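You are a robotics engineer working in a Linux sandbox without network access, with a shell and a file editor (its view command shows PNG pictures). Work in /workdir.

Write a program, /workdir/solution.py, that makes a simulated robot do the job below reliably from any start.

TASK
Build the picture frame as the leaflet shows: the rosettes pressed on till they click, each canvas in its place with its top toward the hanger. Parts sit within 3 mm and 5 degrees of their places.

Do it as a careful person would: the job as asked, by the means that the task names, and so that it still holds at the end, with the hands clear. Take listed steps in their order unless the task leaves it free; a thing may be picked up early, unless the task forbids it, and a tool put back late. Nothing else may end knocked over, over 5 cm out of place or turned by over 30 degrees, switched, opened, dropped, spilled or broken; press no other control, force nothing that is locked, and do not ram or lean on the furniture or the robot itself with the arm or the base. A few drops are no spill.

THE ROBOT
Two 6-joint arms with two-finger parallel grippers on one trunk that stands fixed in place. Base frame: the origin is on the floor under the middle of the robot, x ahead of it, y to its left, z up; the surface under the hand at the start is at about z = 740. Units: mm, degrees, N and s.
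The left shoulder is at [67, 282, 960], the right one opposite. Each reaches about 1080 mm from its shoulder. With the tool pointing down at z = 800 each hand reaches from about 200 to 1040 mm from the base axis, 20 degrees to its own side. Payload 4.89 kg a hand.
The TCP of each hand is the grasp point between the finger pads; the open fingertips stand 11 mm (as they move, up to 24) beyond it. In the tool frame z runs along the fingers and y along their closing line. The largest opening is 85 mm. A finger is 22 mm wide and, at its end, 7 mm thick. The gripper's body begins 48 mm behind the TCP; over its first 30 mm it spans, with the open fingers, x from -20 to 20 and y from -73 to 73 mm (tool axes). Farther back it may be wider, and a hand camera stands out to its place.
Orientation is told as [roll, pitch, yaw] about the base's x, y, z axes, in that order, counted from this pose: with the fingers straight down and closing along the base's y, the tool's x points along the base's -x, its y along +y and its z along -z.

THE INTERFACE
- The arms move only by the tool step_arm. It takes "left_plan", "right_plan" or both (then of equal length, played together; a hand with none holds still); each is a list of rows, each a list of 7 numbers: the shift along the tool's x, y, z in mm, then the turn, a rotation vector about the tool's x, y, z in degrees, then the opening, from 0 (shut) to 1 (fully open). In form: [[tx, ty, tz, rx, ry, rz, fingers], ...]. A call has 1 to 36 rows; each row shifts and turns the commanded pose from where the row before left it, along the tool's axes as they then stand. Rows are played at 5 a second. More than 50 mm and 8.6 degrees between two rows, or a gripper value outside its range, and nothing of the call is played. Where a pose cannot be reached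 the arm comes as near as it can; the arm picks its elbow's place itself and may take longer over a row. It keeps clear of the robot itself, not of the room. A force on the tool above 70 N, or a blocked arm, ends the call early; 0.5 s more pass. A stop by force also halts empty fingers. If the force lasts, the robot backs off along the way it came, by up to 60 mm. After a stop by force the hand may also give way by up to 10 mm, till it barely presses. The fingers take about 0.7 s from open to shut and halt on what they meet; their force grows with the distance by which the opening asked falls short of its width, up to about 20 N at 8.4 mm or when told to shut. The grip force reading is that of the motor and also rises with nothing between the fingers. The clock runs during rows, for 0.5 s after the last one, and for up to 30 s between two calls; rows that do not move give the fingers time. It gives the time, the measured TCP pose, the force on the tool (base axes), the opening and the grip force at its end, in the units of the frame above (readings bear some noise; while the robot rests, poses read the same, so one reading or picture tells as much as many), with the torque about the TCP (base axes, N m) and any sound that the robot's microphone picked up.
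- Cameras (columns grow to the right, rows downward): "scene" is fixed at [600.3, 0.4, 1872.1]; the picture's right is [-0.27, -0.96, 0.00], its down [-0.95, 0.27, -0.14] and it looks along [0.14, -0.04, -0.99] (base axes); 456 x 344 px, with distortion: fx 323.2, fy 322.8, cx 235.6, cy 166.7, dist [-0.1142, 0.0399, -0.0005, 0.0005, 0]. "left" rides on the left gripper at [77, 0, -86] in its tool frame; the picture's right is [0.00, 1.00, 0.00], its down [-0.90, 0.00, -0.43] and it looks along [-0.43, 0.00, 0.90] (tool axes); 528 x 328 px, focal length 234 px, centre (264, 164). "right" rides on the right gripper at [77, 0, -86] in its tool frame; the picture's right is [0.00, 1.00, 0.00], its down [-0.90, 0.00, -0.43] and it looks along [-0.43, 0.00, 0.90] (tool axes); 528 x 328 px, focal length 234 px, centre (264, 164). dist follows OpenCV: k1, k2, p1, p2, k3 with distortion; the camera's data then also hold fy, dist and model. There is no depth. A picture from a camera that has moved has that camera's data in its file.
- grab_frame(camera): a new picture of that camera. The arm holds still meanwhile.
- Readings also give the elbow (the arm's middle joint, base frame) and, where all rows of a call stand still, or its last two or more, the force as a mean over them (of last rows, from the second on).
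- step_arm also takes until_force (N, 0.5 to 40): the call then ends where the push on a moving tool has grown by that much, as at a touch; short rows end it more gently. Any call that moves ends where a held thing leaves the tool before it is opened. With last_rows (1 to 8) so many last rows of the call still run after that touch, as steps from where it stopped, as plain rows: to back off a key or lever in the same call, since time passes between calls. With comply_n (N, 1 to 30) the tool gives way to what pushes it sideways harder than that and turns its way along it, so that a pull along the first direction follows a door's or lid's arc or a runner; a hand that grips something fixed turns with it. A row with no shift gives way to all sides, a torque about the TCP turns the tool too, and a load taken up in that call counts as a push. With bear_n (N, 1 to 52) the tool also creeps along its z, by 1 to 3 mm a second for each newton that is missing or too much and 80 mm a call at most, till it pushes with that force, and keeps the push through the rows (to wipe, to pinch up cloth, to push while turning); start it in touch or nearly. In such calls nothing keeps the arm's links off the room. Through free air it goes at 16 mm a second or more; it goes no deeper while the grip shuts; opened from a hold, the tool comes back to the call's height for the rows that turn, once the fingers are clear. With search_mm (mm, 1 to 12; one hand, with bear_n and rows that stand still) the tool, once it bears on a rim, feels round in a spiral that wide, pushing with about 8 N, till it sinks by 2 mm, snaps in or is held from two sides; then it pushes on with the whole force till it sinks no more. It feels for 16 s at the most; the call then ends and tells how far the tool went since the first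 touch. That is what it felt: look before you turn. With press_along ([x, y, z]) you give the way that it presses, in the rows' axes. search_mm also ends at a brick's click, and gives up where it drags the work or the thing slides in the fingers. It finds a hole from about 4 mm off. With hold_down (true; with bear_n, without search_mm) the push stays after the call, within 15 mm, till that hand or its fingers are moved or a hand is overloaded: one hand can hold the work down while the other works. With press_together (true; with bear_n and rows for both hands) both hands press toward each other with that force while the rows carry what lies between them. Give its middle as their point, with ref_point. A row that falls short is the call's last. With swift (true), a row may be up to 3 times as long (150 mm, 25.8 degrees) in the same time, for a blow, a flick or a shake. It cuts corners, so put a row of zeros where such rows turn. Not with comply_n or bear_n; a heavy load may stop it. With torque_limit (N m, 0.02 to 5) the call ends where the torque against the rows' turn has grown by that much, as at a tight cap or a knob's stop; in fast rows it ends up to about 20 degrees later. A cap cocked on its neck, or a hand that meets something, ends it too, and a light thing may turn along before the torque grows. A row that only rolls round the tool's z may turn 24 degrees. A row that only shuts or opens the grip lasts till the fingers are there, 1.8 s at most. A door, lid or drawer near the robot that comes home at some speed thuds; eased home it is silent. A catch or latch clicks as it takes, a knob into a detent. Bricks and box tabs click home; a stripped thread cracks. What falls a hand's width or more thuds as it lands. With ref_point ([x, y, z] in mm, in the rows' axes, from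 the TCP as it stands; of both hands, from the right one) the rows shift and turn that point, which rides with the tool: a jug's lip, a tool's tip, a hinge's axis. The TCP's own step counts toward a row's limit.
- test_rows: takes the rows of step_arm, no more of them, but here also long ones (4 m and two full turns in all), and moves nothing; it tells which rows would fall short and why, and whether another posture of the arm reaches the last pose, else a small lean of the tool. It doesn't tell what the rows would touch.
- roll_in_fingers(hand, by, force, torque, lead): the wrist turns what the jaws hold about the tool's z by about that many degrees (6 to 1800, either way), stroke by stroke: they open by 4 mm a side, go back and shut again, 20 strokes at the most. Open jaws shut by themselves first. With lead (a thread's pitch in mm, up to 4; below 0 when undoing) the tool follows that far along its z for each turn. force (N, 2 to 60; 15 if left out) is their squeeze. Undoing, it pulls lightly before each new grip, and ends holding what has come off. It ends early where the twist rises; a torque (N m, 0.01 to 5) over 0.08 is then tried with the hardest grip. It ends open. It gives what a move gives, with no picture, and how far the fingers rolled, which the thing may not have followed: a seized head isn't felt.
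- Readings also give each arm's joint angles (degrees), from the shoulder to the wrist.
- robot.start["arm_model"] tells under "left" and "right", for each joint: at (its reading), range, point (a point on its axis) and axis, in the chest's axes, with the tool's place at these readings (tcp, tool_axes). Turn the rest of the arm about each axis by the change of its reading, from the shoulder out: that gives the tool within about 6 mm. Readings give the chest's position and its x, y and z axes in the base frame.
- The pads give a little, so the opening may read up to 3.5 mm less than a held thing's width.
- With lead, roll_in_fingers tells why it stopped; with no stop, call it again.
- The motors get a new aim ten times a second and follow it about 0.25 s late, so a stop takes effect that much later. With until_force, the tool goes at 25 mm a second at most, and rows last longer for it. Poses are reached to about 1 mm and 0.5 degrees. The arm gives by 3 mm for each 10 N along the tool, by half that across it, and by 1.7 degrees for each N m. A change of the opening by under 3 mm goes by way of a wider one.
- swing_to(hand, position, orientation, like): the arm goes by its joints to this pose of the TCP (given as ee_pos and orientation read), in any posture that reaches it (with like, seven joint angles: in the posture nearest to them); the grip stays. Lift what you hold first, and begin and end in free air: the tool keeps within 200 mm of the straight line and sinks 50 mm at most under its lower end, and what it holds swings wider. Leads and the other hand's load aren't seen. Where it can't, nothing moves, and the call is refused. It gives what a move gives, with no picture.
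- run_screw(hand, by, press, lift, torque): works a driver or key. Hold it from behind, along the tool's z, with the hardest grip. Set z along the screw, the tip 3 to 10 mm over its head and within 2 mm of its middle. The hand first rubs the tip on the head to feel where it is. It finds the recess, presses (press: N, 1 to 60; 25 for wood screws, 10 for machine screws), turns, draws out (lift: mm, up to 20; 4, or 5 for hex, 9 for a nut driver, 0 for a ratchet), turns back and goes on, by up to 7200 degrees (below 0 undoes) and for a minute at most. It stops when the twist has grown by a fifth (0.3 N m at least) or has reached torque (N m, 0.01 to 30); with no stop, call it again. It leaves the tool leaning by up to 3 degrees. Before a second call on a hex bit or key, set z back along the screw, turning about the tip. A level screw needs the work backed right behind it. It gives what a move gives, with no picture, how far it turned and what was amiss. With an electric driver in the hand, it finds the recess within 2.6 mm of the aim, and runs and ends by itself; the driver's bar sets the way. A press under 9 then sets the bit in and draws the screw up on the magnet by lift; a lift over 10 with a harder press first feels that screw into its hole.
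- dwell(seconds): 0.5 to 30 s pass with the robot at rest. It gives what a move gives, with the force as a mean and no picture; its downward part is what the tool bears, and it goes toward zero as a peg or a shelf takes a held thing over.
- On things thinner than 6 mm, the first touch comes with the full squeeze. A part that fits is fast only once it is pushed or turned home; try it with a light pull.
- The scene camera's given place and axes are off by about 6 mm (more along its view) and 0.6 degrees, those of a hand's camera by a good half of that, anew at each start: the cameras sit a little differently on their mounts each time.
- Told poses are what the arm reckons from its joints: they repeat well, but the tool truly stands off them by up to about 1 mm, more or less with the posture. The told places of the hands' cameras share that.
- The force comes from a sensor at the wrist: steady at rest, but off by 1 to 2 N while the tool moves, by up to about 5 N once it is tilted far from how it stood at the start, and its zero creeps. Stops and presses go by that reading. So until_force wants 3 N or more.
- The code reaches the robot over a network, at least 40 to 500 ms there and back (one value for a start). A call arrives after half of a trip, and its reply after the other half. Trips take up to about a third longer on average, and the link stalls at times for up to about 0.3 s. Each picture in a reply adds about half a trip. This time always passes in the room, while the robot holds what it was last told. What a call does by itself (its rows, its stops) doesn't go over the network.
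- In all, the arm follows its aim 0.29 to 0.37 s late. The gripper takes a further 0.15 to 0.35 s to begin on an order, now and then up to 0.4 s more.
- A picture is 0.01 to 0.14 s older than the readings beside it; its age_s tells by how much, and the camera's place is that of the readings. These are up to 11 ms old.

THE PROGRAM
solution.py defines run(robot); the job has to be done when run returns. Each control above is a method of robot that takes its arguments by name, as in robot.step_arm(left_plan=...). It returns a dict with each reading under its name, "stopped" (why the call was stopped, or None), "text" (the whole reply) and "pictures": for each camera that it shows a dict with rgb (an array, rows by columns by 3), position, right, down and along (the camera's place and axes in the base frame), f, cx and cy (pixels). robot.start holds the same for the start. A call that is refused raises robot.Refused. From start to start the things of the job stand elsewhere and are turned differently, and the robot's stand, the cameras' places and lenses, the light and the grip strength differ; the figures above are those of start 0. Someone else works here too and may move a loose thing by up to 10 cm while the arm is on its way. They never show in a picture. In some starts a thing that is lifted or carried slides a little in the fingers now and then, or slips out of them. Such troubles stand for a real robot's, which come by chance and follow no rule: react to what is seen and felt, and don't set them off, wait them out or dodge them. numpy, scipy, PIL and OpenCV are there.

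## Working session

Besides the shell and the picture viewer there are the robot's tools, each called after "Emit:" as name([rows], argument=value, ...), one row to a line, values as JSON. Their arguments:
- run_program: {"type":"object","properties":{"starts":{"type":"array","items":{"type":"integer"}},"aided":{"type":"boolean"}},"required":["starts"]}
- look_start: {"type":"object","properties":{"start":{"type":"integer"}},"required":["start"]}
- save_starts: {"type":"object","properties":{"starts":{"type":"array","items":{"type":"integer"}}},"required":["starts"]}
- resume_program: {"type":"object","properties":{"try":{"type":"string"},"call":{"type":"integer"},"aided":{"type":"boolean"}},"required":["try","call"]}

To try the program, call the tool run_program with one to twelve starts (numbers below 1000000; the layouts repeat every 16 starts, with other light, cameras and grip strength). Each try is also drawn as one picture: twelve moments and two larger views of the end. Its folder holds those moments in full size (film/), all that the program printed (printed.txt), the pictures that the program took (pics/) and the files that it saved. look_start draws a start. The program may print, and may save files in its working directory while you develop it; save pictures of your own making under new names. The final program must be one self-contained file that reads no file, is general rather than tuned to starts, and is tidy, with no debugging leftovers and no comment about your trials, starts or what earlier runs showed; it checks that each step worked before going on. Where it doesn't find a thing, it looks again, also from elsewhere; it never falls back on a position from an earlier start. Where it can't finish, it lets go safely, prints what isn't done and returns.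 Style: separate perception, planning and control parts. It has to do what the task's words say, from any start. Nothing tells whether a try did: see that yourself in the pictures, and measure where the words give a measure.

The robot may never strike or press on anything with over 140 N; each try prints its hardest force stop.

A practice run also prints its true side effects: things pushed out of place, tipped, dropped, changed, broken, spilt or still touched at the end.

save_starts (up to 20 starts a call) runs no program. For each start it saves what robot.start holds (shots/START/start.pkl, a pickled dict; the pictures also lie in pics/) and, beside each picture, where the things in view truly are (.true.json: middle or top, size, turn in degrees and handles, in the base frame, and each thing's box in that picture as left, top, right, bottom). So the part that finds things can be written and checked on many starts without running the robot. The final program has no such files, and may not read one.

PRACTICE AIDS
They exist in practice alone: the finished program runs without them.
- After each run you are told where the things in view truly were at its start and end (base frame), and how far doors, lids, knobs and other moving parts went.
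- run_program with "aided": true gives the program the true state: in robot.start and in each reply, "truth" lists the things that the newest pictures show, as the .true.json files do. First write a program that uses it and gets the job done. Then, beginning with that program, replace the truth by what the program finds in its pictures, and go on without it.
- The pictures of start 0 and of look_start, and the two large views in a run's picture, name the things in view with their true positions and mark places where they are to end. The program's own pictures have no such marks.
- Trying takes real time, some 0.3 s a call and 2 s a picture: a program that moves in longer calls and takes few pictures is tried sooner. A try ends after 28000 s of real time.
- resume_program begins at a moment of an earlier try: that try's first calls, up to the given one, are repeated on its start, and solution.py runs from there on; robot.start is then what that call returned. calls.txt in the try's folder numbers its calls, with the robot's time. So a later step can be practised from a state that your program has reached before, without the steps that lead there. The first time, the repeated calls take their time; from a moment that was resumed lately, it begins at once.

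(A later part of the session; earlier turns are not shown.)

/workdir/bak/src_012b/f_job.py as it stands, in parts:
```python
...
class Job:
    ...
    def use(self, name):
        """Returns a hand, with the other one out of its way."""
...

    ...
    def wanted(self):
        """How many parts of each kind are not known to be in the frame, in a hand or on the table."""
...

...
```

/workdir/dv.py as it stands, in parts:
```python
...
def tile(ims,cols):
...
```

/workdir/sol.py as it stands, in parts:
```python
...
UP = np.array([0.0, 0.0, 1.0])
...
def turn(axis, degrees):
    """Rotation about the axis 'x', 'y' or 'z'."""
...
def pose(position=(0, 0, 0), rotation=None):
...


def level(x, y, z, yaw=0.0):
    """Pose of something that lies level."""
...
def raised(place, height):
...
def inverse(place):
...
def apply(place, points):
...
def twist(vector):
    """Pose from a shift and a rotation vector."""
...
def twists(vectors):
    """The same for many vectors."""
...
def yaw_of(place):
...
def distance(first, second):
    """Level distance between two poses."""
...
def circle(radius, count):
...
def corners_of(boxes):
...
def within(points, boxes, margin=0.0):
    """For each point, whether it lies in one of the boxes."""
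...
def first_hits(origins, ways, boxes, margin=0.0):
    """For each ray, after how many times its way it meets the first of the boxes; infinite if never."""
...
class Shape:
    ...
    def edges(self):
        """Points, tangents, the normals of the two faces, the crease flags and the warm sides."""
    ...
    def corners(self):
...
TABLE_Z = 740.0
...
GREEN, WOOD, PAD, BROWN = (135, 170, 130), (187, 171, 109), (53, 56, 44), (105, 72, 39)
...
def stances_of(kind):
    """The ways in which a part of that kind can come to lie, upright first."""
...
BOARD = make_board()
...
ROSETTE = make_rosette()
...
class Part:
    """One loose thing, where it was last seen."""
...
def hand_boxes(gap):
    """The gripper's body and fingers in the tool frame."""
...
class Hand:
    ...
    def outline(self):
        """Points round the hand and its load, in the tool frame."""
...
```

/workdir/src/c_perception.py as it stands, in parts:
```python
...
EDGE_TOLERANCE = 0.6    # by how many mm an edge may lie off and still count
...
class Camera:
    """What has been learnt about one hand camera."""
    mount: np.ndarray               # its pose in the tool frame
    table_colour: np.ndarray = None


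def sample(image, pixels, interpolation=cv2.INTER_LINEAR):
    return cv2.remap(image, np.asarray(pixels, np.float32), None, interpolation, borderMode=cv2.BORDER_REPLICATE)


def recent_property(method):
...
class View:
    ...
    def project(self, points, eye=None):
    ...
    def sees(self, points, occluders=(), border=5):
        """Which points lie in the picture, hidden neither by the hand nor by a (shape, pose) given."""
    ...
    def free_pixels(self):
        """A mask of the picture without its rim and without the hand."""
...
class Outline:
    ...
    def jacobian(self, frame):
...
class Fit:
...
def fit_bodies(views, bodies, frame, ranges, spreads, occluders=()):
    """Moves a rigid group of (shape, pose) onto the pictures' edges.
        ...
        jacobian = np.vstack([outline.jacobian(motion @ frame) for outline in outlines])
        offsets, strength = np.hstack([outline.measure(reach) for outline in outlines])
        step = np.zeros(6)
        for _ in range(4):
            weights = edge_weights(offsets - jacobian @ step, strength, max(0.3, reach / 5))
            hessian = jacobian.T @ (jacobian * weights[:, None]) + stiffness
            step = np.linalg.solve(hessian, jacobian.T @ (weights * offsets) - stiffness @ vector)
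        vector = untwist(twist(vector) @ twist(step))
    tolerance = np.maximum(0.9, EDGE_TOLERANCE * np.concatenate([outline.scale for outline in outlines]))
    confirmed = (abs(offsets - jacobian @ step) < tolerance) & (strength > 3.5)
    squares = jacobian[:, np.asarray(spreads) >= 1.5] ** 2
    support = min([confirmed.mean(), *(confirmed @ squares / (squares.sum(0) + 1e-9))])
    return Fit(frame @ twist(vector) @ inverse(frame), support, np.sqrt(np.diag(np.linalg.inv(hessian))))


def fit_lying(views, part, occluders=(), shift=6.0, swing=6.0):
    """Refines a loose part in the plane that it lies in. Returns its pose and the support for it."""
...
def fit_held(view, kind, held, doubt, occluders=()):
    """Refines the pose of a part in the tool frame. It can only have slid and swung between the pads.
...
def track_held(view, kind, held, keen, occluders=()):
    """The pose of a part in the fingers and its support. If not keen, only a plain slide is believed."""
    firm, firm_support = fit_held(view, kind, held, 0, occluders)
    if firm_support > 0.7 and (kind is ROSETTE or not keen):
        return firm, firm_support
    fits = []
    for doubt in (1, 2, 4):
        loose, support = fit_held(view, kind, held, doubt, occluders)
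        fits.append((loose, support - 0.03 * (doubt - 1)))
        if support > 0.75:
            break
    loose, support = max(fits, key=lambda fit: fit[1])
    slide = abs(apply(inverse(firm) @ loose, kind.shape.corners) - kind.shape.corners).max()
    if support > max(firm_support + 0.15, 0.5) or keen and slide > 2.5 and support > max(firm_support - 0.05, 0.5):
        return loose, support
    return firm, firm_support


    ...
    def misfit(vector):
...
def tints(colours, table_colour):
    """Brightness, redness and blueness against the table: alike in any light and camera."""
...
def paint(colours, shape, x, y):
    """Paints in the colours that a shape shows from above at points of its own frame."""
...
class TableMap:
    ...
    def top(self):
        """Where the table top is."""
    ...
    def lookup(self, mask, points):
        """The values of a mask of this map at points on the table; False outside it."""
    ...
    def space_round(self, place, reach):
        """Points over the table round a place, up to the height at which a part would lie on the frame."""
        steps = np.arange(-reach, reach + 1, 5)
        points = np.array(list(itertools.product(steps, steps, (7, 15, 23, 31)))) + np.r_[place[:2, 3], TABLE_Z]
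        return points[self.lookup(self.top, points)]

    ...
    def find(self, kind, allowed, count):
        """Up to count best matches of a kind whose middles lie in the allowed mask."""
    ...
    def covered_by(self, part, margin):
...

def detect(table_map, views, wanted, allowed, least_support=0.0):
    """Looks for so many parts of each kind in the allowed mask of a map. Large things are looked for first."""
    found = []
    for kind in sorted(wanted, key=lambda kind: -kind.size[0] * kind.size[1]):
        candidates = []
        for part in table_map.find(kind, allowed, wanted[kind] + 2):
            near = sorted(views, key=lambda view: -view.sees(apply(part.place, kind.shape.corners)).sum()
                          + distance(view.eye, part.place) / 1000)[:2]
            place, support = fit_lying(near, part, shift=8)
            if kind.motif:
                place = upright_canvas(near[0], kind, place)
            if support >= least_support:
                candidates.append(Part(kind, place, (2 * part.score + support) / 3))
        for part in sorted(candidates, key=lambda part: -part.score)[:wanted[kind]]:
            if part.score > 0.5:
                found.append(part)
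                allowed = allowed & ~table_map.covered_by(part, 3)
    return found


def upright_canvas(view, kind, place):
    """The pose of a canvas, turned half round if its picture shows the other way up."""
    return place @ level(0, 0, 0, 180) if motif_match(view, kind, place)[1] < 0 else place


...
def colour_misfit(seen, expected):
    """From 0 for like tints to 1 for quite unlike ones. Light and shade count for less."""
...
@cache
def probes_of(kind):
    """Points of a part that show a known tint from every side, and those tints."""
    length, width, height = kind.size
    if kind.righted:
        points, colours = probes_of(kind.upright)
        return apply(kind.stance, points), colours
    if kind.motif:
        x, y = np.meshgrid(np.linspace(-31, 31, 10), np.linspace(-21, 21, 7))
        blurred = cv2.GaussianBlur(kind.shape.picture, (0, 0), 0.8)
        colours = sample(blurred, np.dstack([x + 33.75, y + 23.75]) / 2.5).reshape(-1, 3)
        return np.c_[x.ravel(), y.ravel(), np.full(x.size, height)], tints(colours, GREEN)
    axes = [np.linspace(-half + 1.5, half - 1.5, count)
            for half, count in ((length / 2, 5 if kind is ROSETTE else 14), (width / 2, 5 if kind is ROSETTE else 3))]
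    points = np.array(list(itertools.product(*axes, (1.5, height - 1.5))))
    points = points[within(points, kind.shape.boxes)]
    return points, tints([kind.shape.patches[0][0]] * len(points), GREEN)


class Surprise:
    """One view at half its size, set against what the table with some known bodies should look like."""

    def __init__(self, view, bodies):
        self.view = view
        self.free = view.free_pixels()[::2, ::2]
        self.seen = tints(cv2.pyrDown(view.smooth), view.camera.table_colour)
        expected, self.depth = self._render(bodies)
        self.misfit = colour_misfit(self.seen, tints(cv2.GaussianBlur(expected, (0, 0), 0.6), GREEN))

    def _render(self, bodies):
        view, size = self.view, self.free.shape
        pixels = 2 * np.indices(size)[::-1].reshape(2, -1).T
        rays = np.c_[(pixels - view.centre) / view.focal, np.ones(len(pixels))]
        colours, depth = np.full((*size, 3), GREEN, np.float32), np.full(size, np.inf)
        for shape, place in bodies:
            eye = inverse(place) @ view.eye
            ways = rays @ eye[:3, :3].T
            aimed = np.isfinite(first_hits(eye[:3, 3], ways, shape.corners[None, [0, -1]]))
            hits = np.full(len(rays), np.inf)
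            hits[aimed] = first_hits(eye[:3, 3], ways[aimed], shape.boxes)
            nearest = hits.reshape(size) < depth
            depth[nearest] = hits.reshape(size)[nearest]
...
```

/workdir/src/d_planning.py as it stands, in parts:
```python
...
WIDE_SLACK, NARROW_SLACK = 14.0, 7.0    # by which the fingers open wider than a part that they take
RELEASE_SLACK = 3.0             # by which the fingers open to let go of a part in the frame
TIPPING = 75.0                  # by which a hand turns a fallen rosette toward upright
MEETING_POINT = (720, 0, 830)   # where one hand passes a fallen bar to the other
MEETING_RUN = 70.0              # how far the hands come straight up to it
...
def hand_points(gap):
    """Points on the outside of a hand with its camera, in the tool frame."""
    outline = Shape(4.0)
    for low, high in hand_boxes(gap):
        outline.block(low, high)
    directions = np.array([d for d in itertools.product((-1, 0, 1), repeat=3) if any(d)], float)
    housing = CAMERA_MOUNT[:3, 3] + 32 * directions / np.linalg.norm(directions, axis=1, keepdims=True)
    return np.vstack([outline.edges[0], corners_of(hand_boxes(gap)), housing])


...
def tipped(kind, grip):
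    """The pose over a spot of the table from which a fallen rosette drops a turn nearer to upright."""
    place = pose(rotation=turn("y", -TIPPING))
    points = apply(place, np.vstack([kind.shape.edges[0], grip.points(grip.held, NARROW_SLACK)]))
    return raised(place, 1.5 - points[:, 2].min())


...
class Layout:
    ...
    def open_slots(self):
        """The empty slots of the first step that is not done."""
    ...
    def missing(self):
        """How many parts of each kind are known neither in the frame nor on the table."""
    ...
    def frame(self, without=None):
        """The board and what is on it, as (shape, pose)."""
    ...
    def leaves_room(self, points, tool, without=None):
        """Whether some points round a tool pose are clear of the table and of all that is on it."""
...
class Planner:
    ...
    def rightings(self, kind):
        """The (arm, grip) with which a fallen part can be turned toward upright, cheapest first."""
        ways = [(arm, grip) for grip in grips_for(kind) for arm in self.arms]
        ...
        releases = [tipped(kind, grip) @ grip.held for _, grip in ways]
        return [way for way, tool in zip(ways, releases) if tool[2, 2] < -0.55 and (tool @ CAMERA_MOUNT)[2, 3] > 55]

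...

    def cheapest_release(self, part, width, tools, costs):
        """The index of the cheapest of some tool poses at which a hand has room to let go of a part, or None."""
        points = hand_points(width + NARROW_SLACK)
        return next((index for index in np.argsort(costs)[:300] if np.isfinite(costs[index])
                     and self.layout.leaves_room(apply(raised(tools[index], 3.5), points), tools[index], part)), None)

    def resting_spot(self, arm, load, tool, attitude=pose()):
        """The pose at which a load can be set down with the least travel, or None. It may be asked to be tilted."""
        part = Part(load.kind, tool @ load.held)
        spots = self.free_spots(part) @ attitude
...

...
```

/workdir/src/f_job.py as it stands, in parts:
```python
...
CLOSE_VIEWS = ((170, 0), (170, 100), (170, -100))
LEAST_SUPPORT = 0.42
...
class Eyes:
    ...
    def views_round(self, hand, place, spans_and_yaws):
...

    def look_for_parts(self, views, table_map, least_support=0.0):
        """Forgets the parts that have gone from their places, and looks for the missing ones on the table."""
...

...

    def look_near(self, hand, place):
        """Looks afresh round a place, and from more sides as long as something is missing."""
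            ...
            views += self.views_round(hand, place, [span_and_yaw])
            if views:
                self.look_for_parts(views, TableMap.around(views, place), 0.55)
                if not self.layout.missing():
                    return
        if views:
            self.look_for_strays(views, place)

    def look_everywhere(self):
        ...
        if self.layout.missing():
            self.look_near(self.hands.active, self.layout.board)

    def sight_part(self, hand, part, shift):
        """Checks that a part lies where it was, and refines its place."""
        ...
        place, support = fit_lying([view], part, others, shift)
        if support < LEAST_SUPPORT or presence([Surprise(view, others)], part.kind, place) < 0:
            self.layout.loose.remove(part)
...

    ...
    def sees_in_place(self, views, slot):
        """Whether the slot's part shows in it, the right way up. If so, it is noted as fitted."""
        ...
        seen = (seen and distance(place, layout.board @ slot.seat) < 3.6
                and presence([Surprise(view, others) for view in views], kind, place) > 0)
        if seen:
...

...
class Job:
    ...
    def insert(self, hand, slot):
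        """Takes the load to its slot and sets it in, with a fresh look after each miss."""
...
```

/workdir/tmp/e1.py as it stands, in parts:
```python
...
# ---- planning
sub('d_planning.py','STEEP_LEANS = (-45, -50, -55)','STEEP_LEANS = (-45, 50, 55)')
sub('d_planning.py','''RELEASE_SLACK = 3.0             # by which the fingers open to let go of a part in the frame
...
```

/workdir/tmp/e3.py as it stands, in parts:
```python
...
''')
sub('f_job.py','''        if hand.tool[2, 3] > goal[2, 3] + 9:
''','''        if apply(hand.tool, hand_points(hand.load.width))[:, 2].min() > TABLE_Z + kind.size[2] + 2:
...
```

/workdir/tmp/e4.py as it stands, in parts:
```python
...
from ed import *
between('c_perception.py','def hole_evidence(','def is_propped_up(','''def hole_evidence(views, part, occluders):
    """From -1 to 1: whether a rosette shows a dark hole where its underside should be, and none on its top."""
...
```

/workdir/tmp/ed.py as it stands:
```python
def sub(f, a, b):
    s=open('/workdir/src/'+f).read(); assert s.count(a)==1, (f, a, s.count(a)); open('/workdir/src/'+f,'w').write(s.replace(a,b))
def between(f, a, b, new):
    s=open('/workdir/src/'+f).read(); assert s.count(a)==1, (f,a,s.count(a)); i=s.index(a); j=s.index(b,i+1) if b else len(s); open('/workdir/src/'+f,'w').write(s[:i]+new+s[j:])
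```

View /workdir/tmp/a.png

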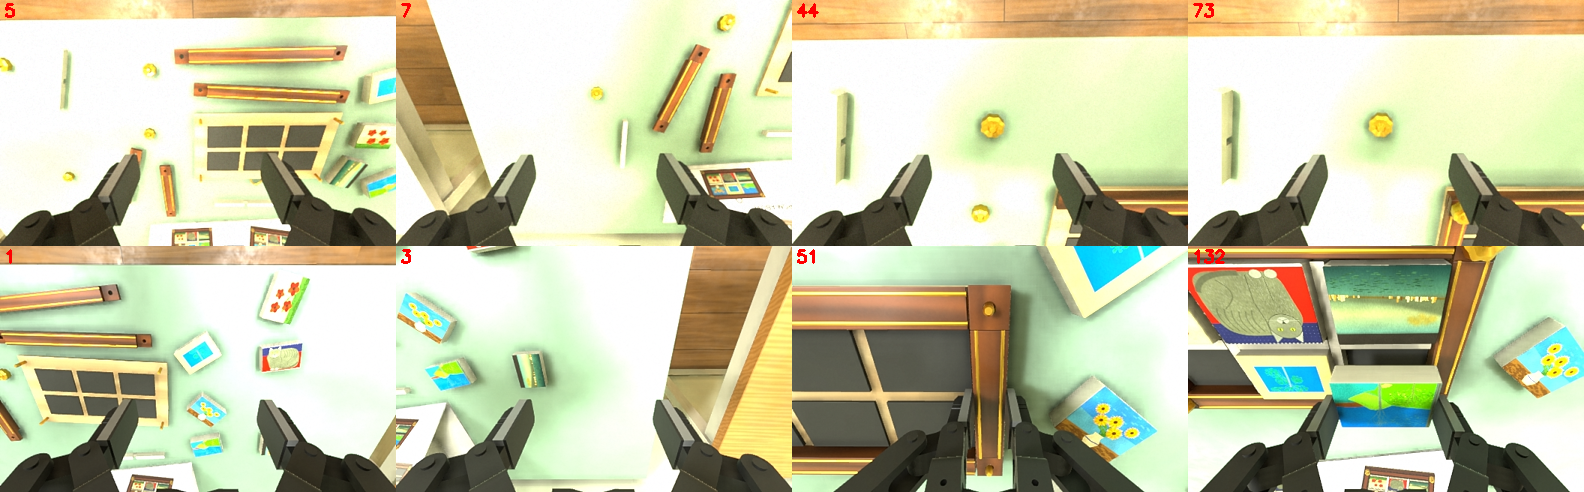

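```bash
cd /workdir && python3 - <<'E'
import sys; sys.path.insert(0,'tmp')
from ed import *
c='c_perception.py'
# support regularisation
sub(c,'''    tolerance = np.maximum(0.9, EDGE_TOLERANCE * np.concatenate([outline.scale for outline in outlines]))
    confirmed = (abs(offsets - jacobian @ step) < tolerance) & (strength > 3.5)
    squares = jacobian[:, np.asarray(spreads) >= 1.5] ** 2
    support = min([confirmed.mean(), *(confirmed @ squares / (squares.sum(0) + 1e-9))])
''','''    scale = np.concatenate([outline.scale for outline in outlines])
    confirmed = (abs(offsets - jacobian @ step) < np.maximum(0.9, EDGE_TOLERANCE * scale)) & (strength > 3.5)
    squares = jacobian[:, np.asarray(spreads) >= 1.5] ** 2 + scale[:, None] ** 2 / len(scale)
    support = min([confirmed.mean(), *(confirmed @ squares / squares.sum(0))])
''')
sub(c,'''    for doubt in (1, 2, 4):
        loose, support = fit_held(view, kind, held, doubt, occluders)
        fits.append((loose, support - 0.03 * (doubt - 1)))
''','''    for doubt in (1, 2) if kind is ROSETTE else (1, 2, 4):
        loose, support = fit_held(view, kind, held, doubt, occluders)
        unlikeliness = np.linalg.norm((loose - firm)[:3, 3]) if kind is ROSETTE else doubt - 1
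        fits.append((loose, support - 0.03 * unlikeliness))
''')
between(c,'def detect(','def upright_canvas','''def detect(table_map, views, wanted, region, known=(), least_support=0.0):
    """Looks for so many parts of each kind in a region of a map, beside the known ones. Large things go first."""
    found = []
    for kind in sorted(wanted, key=lambda kind: -kind.size[0] * kind.size[1]):
        allowed = region.copy()
        for other in [*known, *found]:
            allowed &= ~table_map.covered_by(other, kind.size[1] / 2 - 2)
        candidates = []
        for part in table_map.find(kind, allowed, wanted[kind] + 2):
            near = sorted(views, key=lambda view: -view.sees(apply(part.place, kind.shape.corners)).sum()
                          + distance(view.eye, part.place) / 1000)[:2]
            place, support = fit_lying(near, part, shift=8)
            if kind.motif:
                place = upright_canvas(near[0], kind, place)
            if support >= least_support:
                candidates.append(Part(kind, place, (2 * part.score + support) / 3))
        count = len(found) + wanted[kind]
        for part in sorted(candidates, key=lambda part: -part.score):
            if part.score > 0.5 and len(found) < count and table_map.lookup(allowed, part.place[:3, 3]):
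                found.append(part)
                allowed &= ~table_map.covered_by(part, kind.size[1] / 2 - 2)
    return found


''')
sub(c,'''        steps = np.arange(-reach, reach + 1, 5)
        points = np.array(list(itertools.product(steps, steps, (7, 15, 23, 31)))) + np.r_[place[:2, 3], TABLE_Z]
''','''        points = np.mgrid[-reach:reach + 1:5, -reach:reach + 1:5, 7:32:8].reshape(3, -1).T + (*place[:2, 3], TABLE_Z)
''')
between(c,'@cache\ndef probes_of',None,'''@cache
def probes_of(kind):
    """Points of a part that show a known colour from every side, and those colours."""
    length, width, height = kind.size
    if kind.righted:
        points, colours = probes_of(kind.upright)
        return apply(kind.stance, points), colours
    if kind.motif:
        x, y = np.meshgrid(np.linspace(-31, 31, 10), np.linspace(-21, 21, 7))
        blurred = cv2.GaussianBlur(kind.shape.picture, (0, 0), 0.8)
        colours = sample(blurred, np.dstack([x + 33.75, y + 23.75]) / 2.5).reshape(-1, 3)
        return np.c_[x.ravel(), y.ravel(), np.full(x.size, height)], colours
    axes = [np.linspace(-half + 1.5, half - 1.5, count)
            for half, count in ((length / 2, 5 if kind is ROSETTE else 14), (width / 2, 5 if kind is ROSETTE else 3))]
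    points = np.array(list(itertools.product(*axes, (1.5, height - 1.5))))
    points = points[within(points, kind.shape.boxes)]
    return points, np.tile(np.float32(kind.shape.patches[0][0]), (len(points), 1))


class Surprise:
    """One view at half its size, set against what the table with some known bodies should look like."""

    def __init__(self, view, bodies, table_map):
        self.view = view
        free = view.free_pixels()[::2, ::2] > 0
        pixels = 2 * np.indices(free.shape)[::-1].reshape(2, -1).T
        rays = np.c_[(pixels - view.centre) / view.focal, np.ones(len(pixels))]
        eye, ways = view.eye[:3, 3], rays @ view.eye[:3, :3].T
        ground = eye + ways * (table_map.PLANE - eye[2]) / np.minimum(ways[:, 2:], -1e-3)
        self.free = free & table_map.lookup(table_map.top, ground).reshape(free.shape)
        self.seen = tints(cv2.pyrDown(view.smooth), view.camera.table_colour)
        expected, self.depth = self._render(rays, bodies)
        self.misfit = colour_misfit(self.seen, view.camera.tints_of(cv2.GaussianBlur(expected, (0, 0), 0.6)))

    def _render(self, rays, bodies):
        size = self.free.shape
        colours, depth = np.full((*size, 3), GREEN, np.float32), np.full(size, np.inf)
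        for shape, place in bodies:
            eye = inverse(place) @ self.view.eye
            ways = rays @ eye[:3, :3].T
            aimed = np.isfinite(first_hits(eye[:3, 3], ways, shape.corners[None, [0, -1]]))
            hits = np.full(len(rays), np.inf)
            hits[aimed] = first_hits(eye[:3, 3], ways[aimed], shape.boxes)
            nearest = hits.reshape(size) < depth
            depth[nearest] = hits.reshape(size)[nearest]
            points = 0.999 * (eye[:3, 3] + np.minimum(hits, 1e4)[:, None] * ways).reshape(*size, 3)
            paint(colours, shape, np.where(nearest, points[..., 0], 1e4), points[..., 1])
        return colours, depth

    def locate(self, points):
        """The pixels of points, and whether the points would show there."""
        local = apply(inverse(self.view.eye), points)
        pixels = np.rint((local[..., :2] / np.maximum(local[..., 2:], 1) * self.view.focal + self.view.centre) / 2)
        index = tuple(np.clip(pixels[..., 1 - i], 0, self.free.shape[i] - 1).astype(int) for i in (0, 1))
        return index, self.free[index] & (local[..., 2] < self.depth[index] + 2)

    def gains(self, points, colours):
        """How much better these colours at these points explain the picture, and which of the points show."""
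        index, shown = self.locate(points)
        return (self.misfit[index] - colour_misfit(self.seen[index], self.view.camera.tints_of(colours))) * shown, shown


def clearance(kind, place, bodies):
    """By how much a part at that pose floats over the table and the bodies; below zero if it is sunk in them."""
    inner = np.array(kind.size[:2]) / 2 - 2.5
    points = kind.shape.edges[0]
    points = apply(place, np.c_[np.clip(points[:, :2], -inner, inner), points[:, 2]])
    overhead, drops = points * (1, 1, 0) + (TABLE_Z + 100) * UP, [np.full(len(points), 100.0)]
    for shape, other in bodies:
        drops.append(first_hits(apply(inverse(other), overhead), np.tile(-other[2, :3], (len(points), 1)), shape.boxes))
    return (points[:, 2] - overhead[:, 2] + np.min(drops, 0)).min()


def fit_tilted(views, kind, place, occluders):
    """Refines a part in all directions. Returns its pose and the support for it."""
    middle = pose((0, 0, kind.size[2] / 2))
    swing, roll = (np.degrees(4 / size) for size in kind.size[:2])
    spin = ROSETTE.symmetry / 2 if kind.upright is ROSETTE else 0
    for ranges in ((5, 2.5, 3, 0, 0, spin), (0, 1, 1.5, roll, swing, swing), (2, 1, 1, 0, 0, 0)):
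        fit = fit_bodies(views, [(kind.shape, place)], place @ middle, ranges, (3, 3, 3, 3, 3, 5), occluders)
        place = fit.motion @ place
    return place, fit.support


def hole_doubt(views, part, occluders):
    """From 0 to 1: whether a rosette lacks a dark hole where its underside should be, or has one on its top."""
    place, evidence = part.place @ part.kind.stance, []
    middles = np.array([(0, 0, 0), *circle(1.2, 6), *circle(2.4, 12)])
    targets = middles[:, None] + np.vstack([circle(1.2, 4), circle(5.5, 12)])
    for view in views:
        sight = apply(inverse(place), view.eye[:3, 3])
        facing = sight[2] / np.linalg.norm(sight)
        points = apply(place, targets + (0, 0, 10 * (facing > 0)))
        if abs(facing) > 0.6 and view.sees(points[0], occluders).all():
            brightness = sample(view.smooth, view.project(points))[..., :2].sum(2)
            contrast = (brightness[:, :4].mean(1) / (brightness[:, 4:].min(1) + 1)).min()
            evidence.append(np.clip(np.sign(facing) * (0.78 - contrast) / 0.2, 0, 1))
    return np.mean(evidence) if evidence else 0.0


class Search:
    """Looks in some views for a part that the known bodies do not account for."""

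    def __init__(self, views, bodies, table_map):
        self.views, self.bodies = views, bodies
        self.surprises = [Surprise(view, bodies, table_map) for view in views]

    def presence(self, kind, place):
        """From -1 to 1: whether the colours speak for a part at that pose. It is 0 if little of it would show."""
        points, colours = probes_of(kind)
        gains, shown = np.hstack([surprise.gains(apply(place, points), colours) for surprise in self.surprises])
        return gains.sum() / shown.sum() if shown.sum() >= len(points) / 5 else 0.0

    def colour_scores(self, kind, places):
        """For many poses, how much a part in each of them would explain of the pictures."""
        probes, colours = probes_of(kind)
        scores = []
        for batch in np.array_split(places, len(places) // 1000 + 1):
            points = np.einsum("nij,kj->nki", batch[:, :3, :3], probes) + batch[:, None, :3, 3]
            gain = np.mean([surprise.gains(points, colours)[0].mean(1) for surprise in self.surprises], 0)
            scores.append(gain - 0.02 * np.maximum(TABLE_Z - points[..., 2].min(1), 0))
        return np.concatenate(scores)

    def likely_poses(self, kind, middles, count):
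        """The level poses, with their middles at some of the given points, for which the colours speak most."""
        odd, shown = 0, 0
        for surprise in self.surprises:
            index, visible = surprise.locate(middles)
            odd, shown = odd + surprise.misfit[index] * visible, shown + visible
        oddness = odd / np.maximum(shown, 2)
        middles = middles[np.argsort(-oddness)[:np.clip((oddness > 0.3).sum(), 1, 3000)]]
        swing = ROSETTE.symmetry if kind is ROSETTE else np.clip(np.degrees(24 / kind.size[0]), 5, 18)
        places = twists(np.array([(x, y, z - kind.size[2] / 2, 0, 0, yaw)
                                  for x, y, z in middles for yaw in np.arange(0, kind.symmetry, swing)]))
        scores = self.colour_scores(kind, places)
        for _ in range(count):
            best = places[scores.argmax()]
            yield best
            scores[(abs(apply(inverse(best), places[:, :3, 3])[:, :2]) < np.array(kind.size[:2]) / 2 + 5).all(1)] = -1

    def climb(self, kind, place):
        """Moves a pose to where the colours speak most for it, by trying ever closer clouds of poses round it."""
        random = np.random.default_rng(0)
        swing = 0 if kind is ROSETTE else np.clip(np.degrees(20 / kind.size[0]), 5, 12)
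        spread = np.array([max(4, kind.size[0] / 20), 4, 5, swing if kind.motif else 0, swing, swing])
        for _ in range(12):
            steps = random.normal(size=(400, 6)) * spread
            best = steps[np.argsort(-self.colour_scores(kind, place @ twists(steps)))[:40]]
            place, spread = place @ twist(best.mean(0)), 1.2 * best.std(0)
        return place

    def stance_fits(self, part):
        """Fits of a part on each of its faces, lying flat on what is under it or leaning on something."""
        middle, is_round = apply(part.place, (0, 0, part.kind.size[2] / 2)), part.kind.upright is ROSETTE
        bodies = [body for body in self.bodies if distance(body[1], part.place) < 350]
        for kind in stances_of(part.kind.upright):
            for yaw in range(0, 360, 360 if not kind.righted else 45 if is_round else 180):
                flat = level(*middle[:2], TABLE_Z, yaw_of(part.place) + yaw)
                height = -clearance(kind, flat, bodies)
                for guess in (flat, raised(flat, height)) if height > 1 else (flat,):
                    yield Part(kind, *fit_lying(self.views, Part(kind, guess), bodies, 7, 24 if is_round else 6))
                if height > 1 or part.is_stray:
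                    guess = part.place @ level(0, 0, (part.kind.size[2] - kind.size[2]) / 2, yaw)
                    guess = raised(guess, max(0, -clearance(kind, guess, bodies) - 3))
                    place, support = fit_tilted(self.views, kind, guess, bodies)
                    yield Part(kind, place, support - 0.08)

    def rated(self, fit):
        """A fit whose score also tells whether a part can lie like that, and whether the colours agree."""
        score = fit.score - 0.08 * max(0, abs(clearance(fit.kind, fit.place, self.bodies)) - 2)
        score += 0.4 * (self.presence(fit.kind, fit.place) - 0.3) - 0.03 * (fit.kind.righted is not None)
        if fit.kind.upright is ROSETTE:
            score -= 0.4 * hole_doubt(self.views, fit, self.bodies)
        return replace(fit, score=score)

    def lie_of(self, part):
        """How a part that may have fallen lies."""
        return max(map(self.rated, self.stance_fits(part)), key=lambda fit: fit.score)

    def strays(self, kind, middles):
        """The ways in which a part of that kind seems to lie with its middle near one of some points."""
        places = [self.climb(kind, place) for place in self.likely_poses(kind, middles, 3)]
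        best = max(0.1, *(self.presence(kind, place) for place in places))
        return [self.lie_of(Part(kind, place)) for place in places if self.presence(kind, place) > best / 2]


def best_of(fits, least_score):
    """The best of some fits if it is good enough, as a list of one or none."""
    return sorted((fit for fit in fits if fit.score > least_score), key=lambda fit: fit.score)[-1:]


''')
sub(c,'''    table_colour: np.ndarray = None
''','''    table_colour: np.ndarray = None

    def tints_of(self, colours):
        """The tints that it shows for things of these colours, the brightest of which may dazzle it."""
        return tints(np.minimum((colours + 12) * (self.table_colour + 12) / np.add(GREEN, 12) - 12, 255),
                     self.table_colour)
''')
d='d_planning.py'
sub(d,'''TIPPING = 75.0                  # by which a hand turns a fallen rosette toward upright
''','''SIDE_TIPPING, BACK_TIPPING = 75.0, 97.5     # by which a hand turns a fallen rosette toward upright
''')
sub(d,'turn("y", -TIPPING)','turn("y", -SIDE_TIPPING if kind.righted is ROSETTE else -BACK_TIPPING)')
sub(d,'tool[2, 2] < -0.55 and','tool[2, 2] < -0.37 and')
sub(d,'''    return np.vstack([outline.edges[0], corners_of(hand_boxes(gap)), housing])''','''    coupling = [circle(39, 16) + (0, 0, z) for z in (-78, -105, -130)]
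    return np.vstack([outline.edges[0], corners_of(hand_boxes(gap)), housing, *coupling])''')
between(d,'    def cheapest_release','    def resting_spot','''    def cheapest_release(self, part, width, tools, costs):
        """The index of the cheapest of some tool poses at which a hand has room to let go of a part, or None."""
        for index in np.argsort(costs)[:min(300, np.isfinite(costs).sum())]:
            points = apply(tools[index], hand_points(width + NARROW_SLACK))
            if self.layout.leaves_room(points + max(3.5, TABLE_Z + 1 - points[:, 2].min()) * UP, tools[index], part):
                return index
        return None

''')
f='f_job.py'
between(f,'    def look_for_parts','    def look_near','''    def search(self, views, bodies):
        return Search(views, bodies, self.layout.table_map)

    def look_for_parts(self, views, table_map, least_support=0.0):
        """Forgets the parts that have gone from their places, and looks for the missing ones on the table."""
        layout = self.layout
        if layout.loose:
            search = self.search(views, layout.frame())
            layout.loose = [part for part in layout.loose if search.presence(part.kind, part.place) > -0.15]
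        region = table_map.seen & layout.table_map.lookup(layout.table_map.top, table_map.points)
        layout.loose += detect(table_map, views, layout.missing(), region, [Part(BOARD, layout.board), *layout.loose],
                               least_support)

    def look_for_strays(self, views, place, reach):
        """Looks for the missing parts of the present step in any pose, also on top of other things."""
        layout = self.layout
        for kind in {slot.kind for slot in layout.open_slots()} & set(layout.missing()):
            middles = layout.table_map.space_round(place, reach)
            layout.loose += best_of(self.search(views, layout.bodies()).strays(kind, middles), 0.3)

    def examine(self, part):
        """Looks closely at a part that may have fallen over."""
        layout = self.layout
        hand = self.hands.use("left" if part.place[1, 3] > 0 else "right")
        views = self.views_round(hand, part.place, CLOSE_VIEWS)
        layout.loose.remove(part)
        if views:
            search = self.search(views, layout.bodies())
            fits = [search.lie_of(part)]
            if fits[0].score < 0.7:
                fits += search.strays(part.kind.upright, layout.table_map.space_round(part.place, 50))
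            layout.loose += [replace(fit, doubtful=False) for fit in best_of(fits, LEAST_SUPPORT)]

''')
sub(f,'''        if views:
            self.look_for_strays(views, place)
''','''        if views:
            for slot in self.layout.open_slots():
                if self.layout.missing()[slot.kind] and slot.kind is not ROSETTE:
                    self.sees_in_place(views, slot)
            self.look_for_strays(views, place, 200)
''')
sub(f,'''            self.look_near(self.hands.active, self.layout.board)
''','''            self.look_near(self.hands.active, self.layout.board)
            self.look_for_strays(views, self.layout.board, 750)
''')
sub(f,'presence([Surprise(view, others)], part.kind, place) < 0:','self.search([view], others).presence(part.kind, place) < -0.05:')
sub(f,'and presence([Surprise(view, others) for view in views], kind, place) > 0)','and self.search(views, others).presence(kind, place) > 0)')
E
cat build.sh; ./build.sh src/dev.py >/dev/null; python3 -c "import sol"
```

```text
#!/bin/bash
# build.sh [dev tail ...]
cd /workdir
python3 - "$@" <<'P'
import sys,glob
s=''.join(open(f).read() for f in sorted(glob.glob('src/[a-g]_*.py'))).replace('#MOTIFS#',open('src/motifs.txt').read())
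open('sol.py','w').write(s.rstrip()+'\n')
open('solution.py','w').write(s.rstrip()+'\n'+''.join('\n\n'+open(f).read() for f in sys.argv[1:]))
P
```

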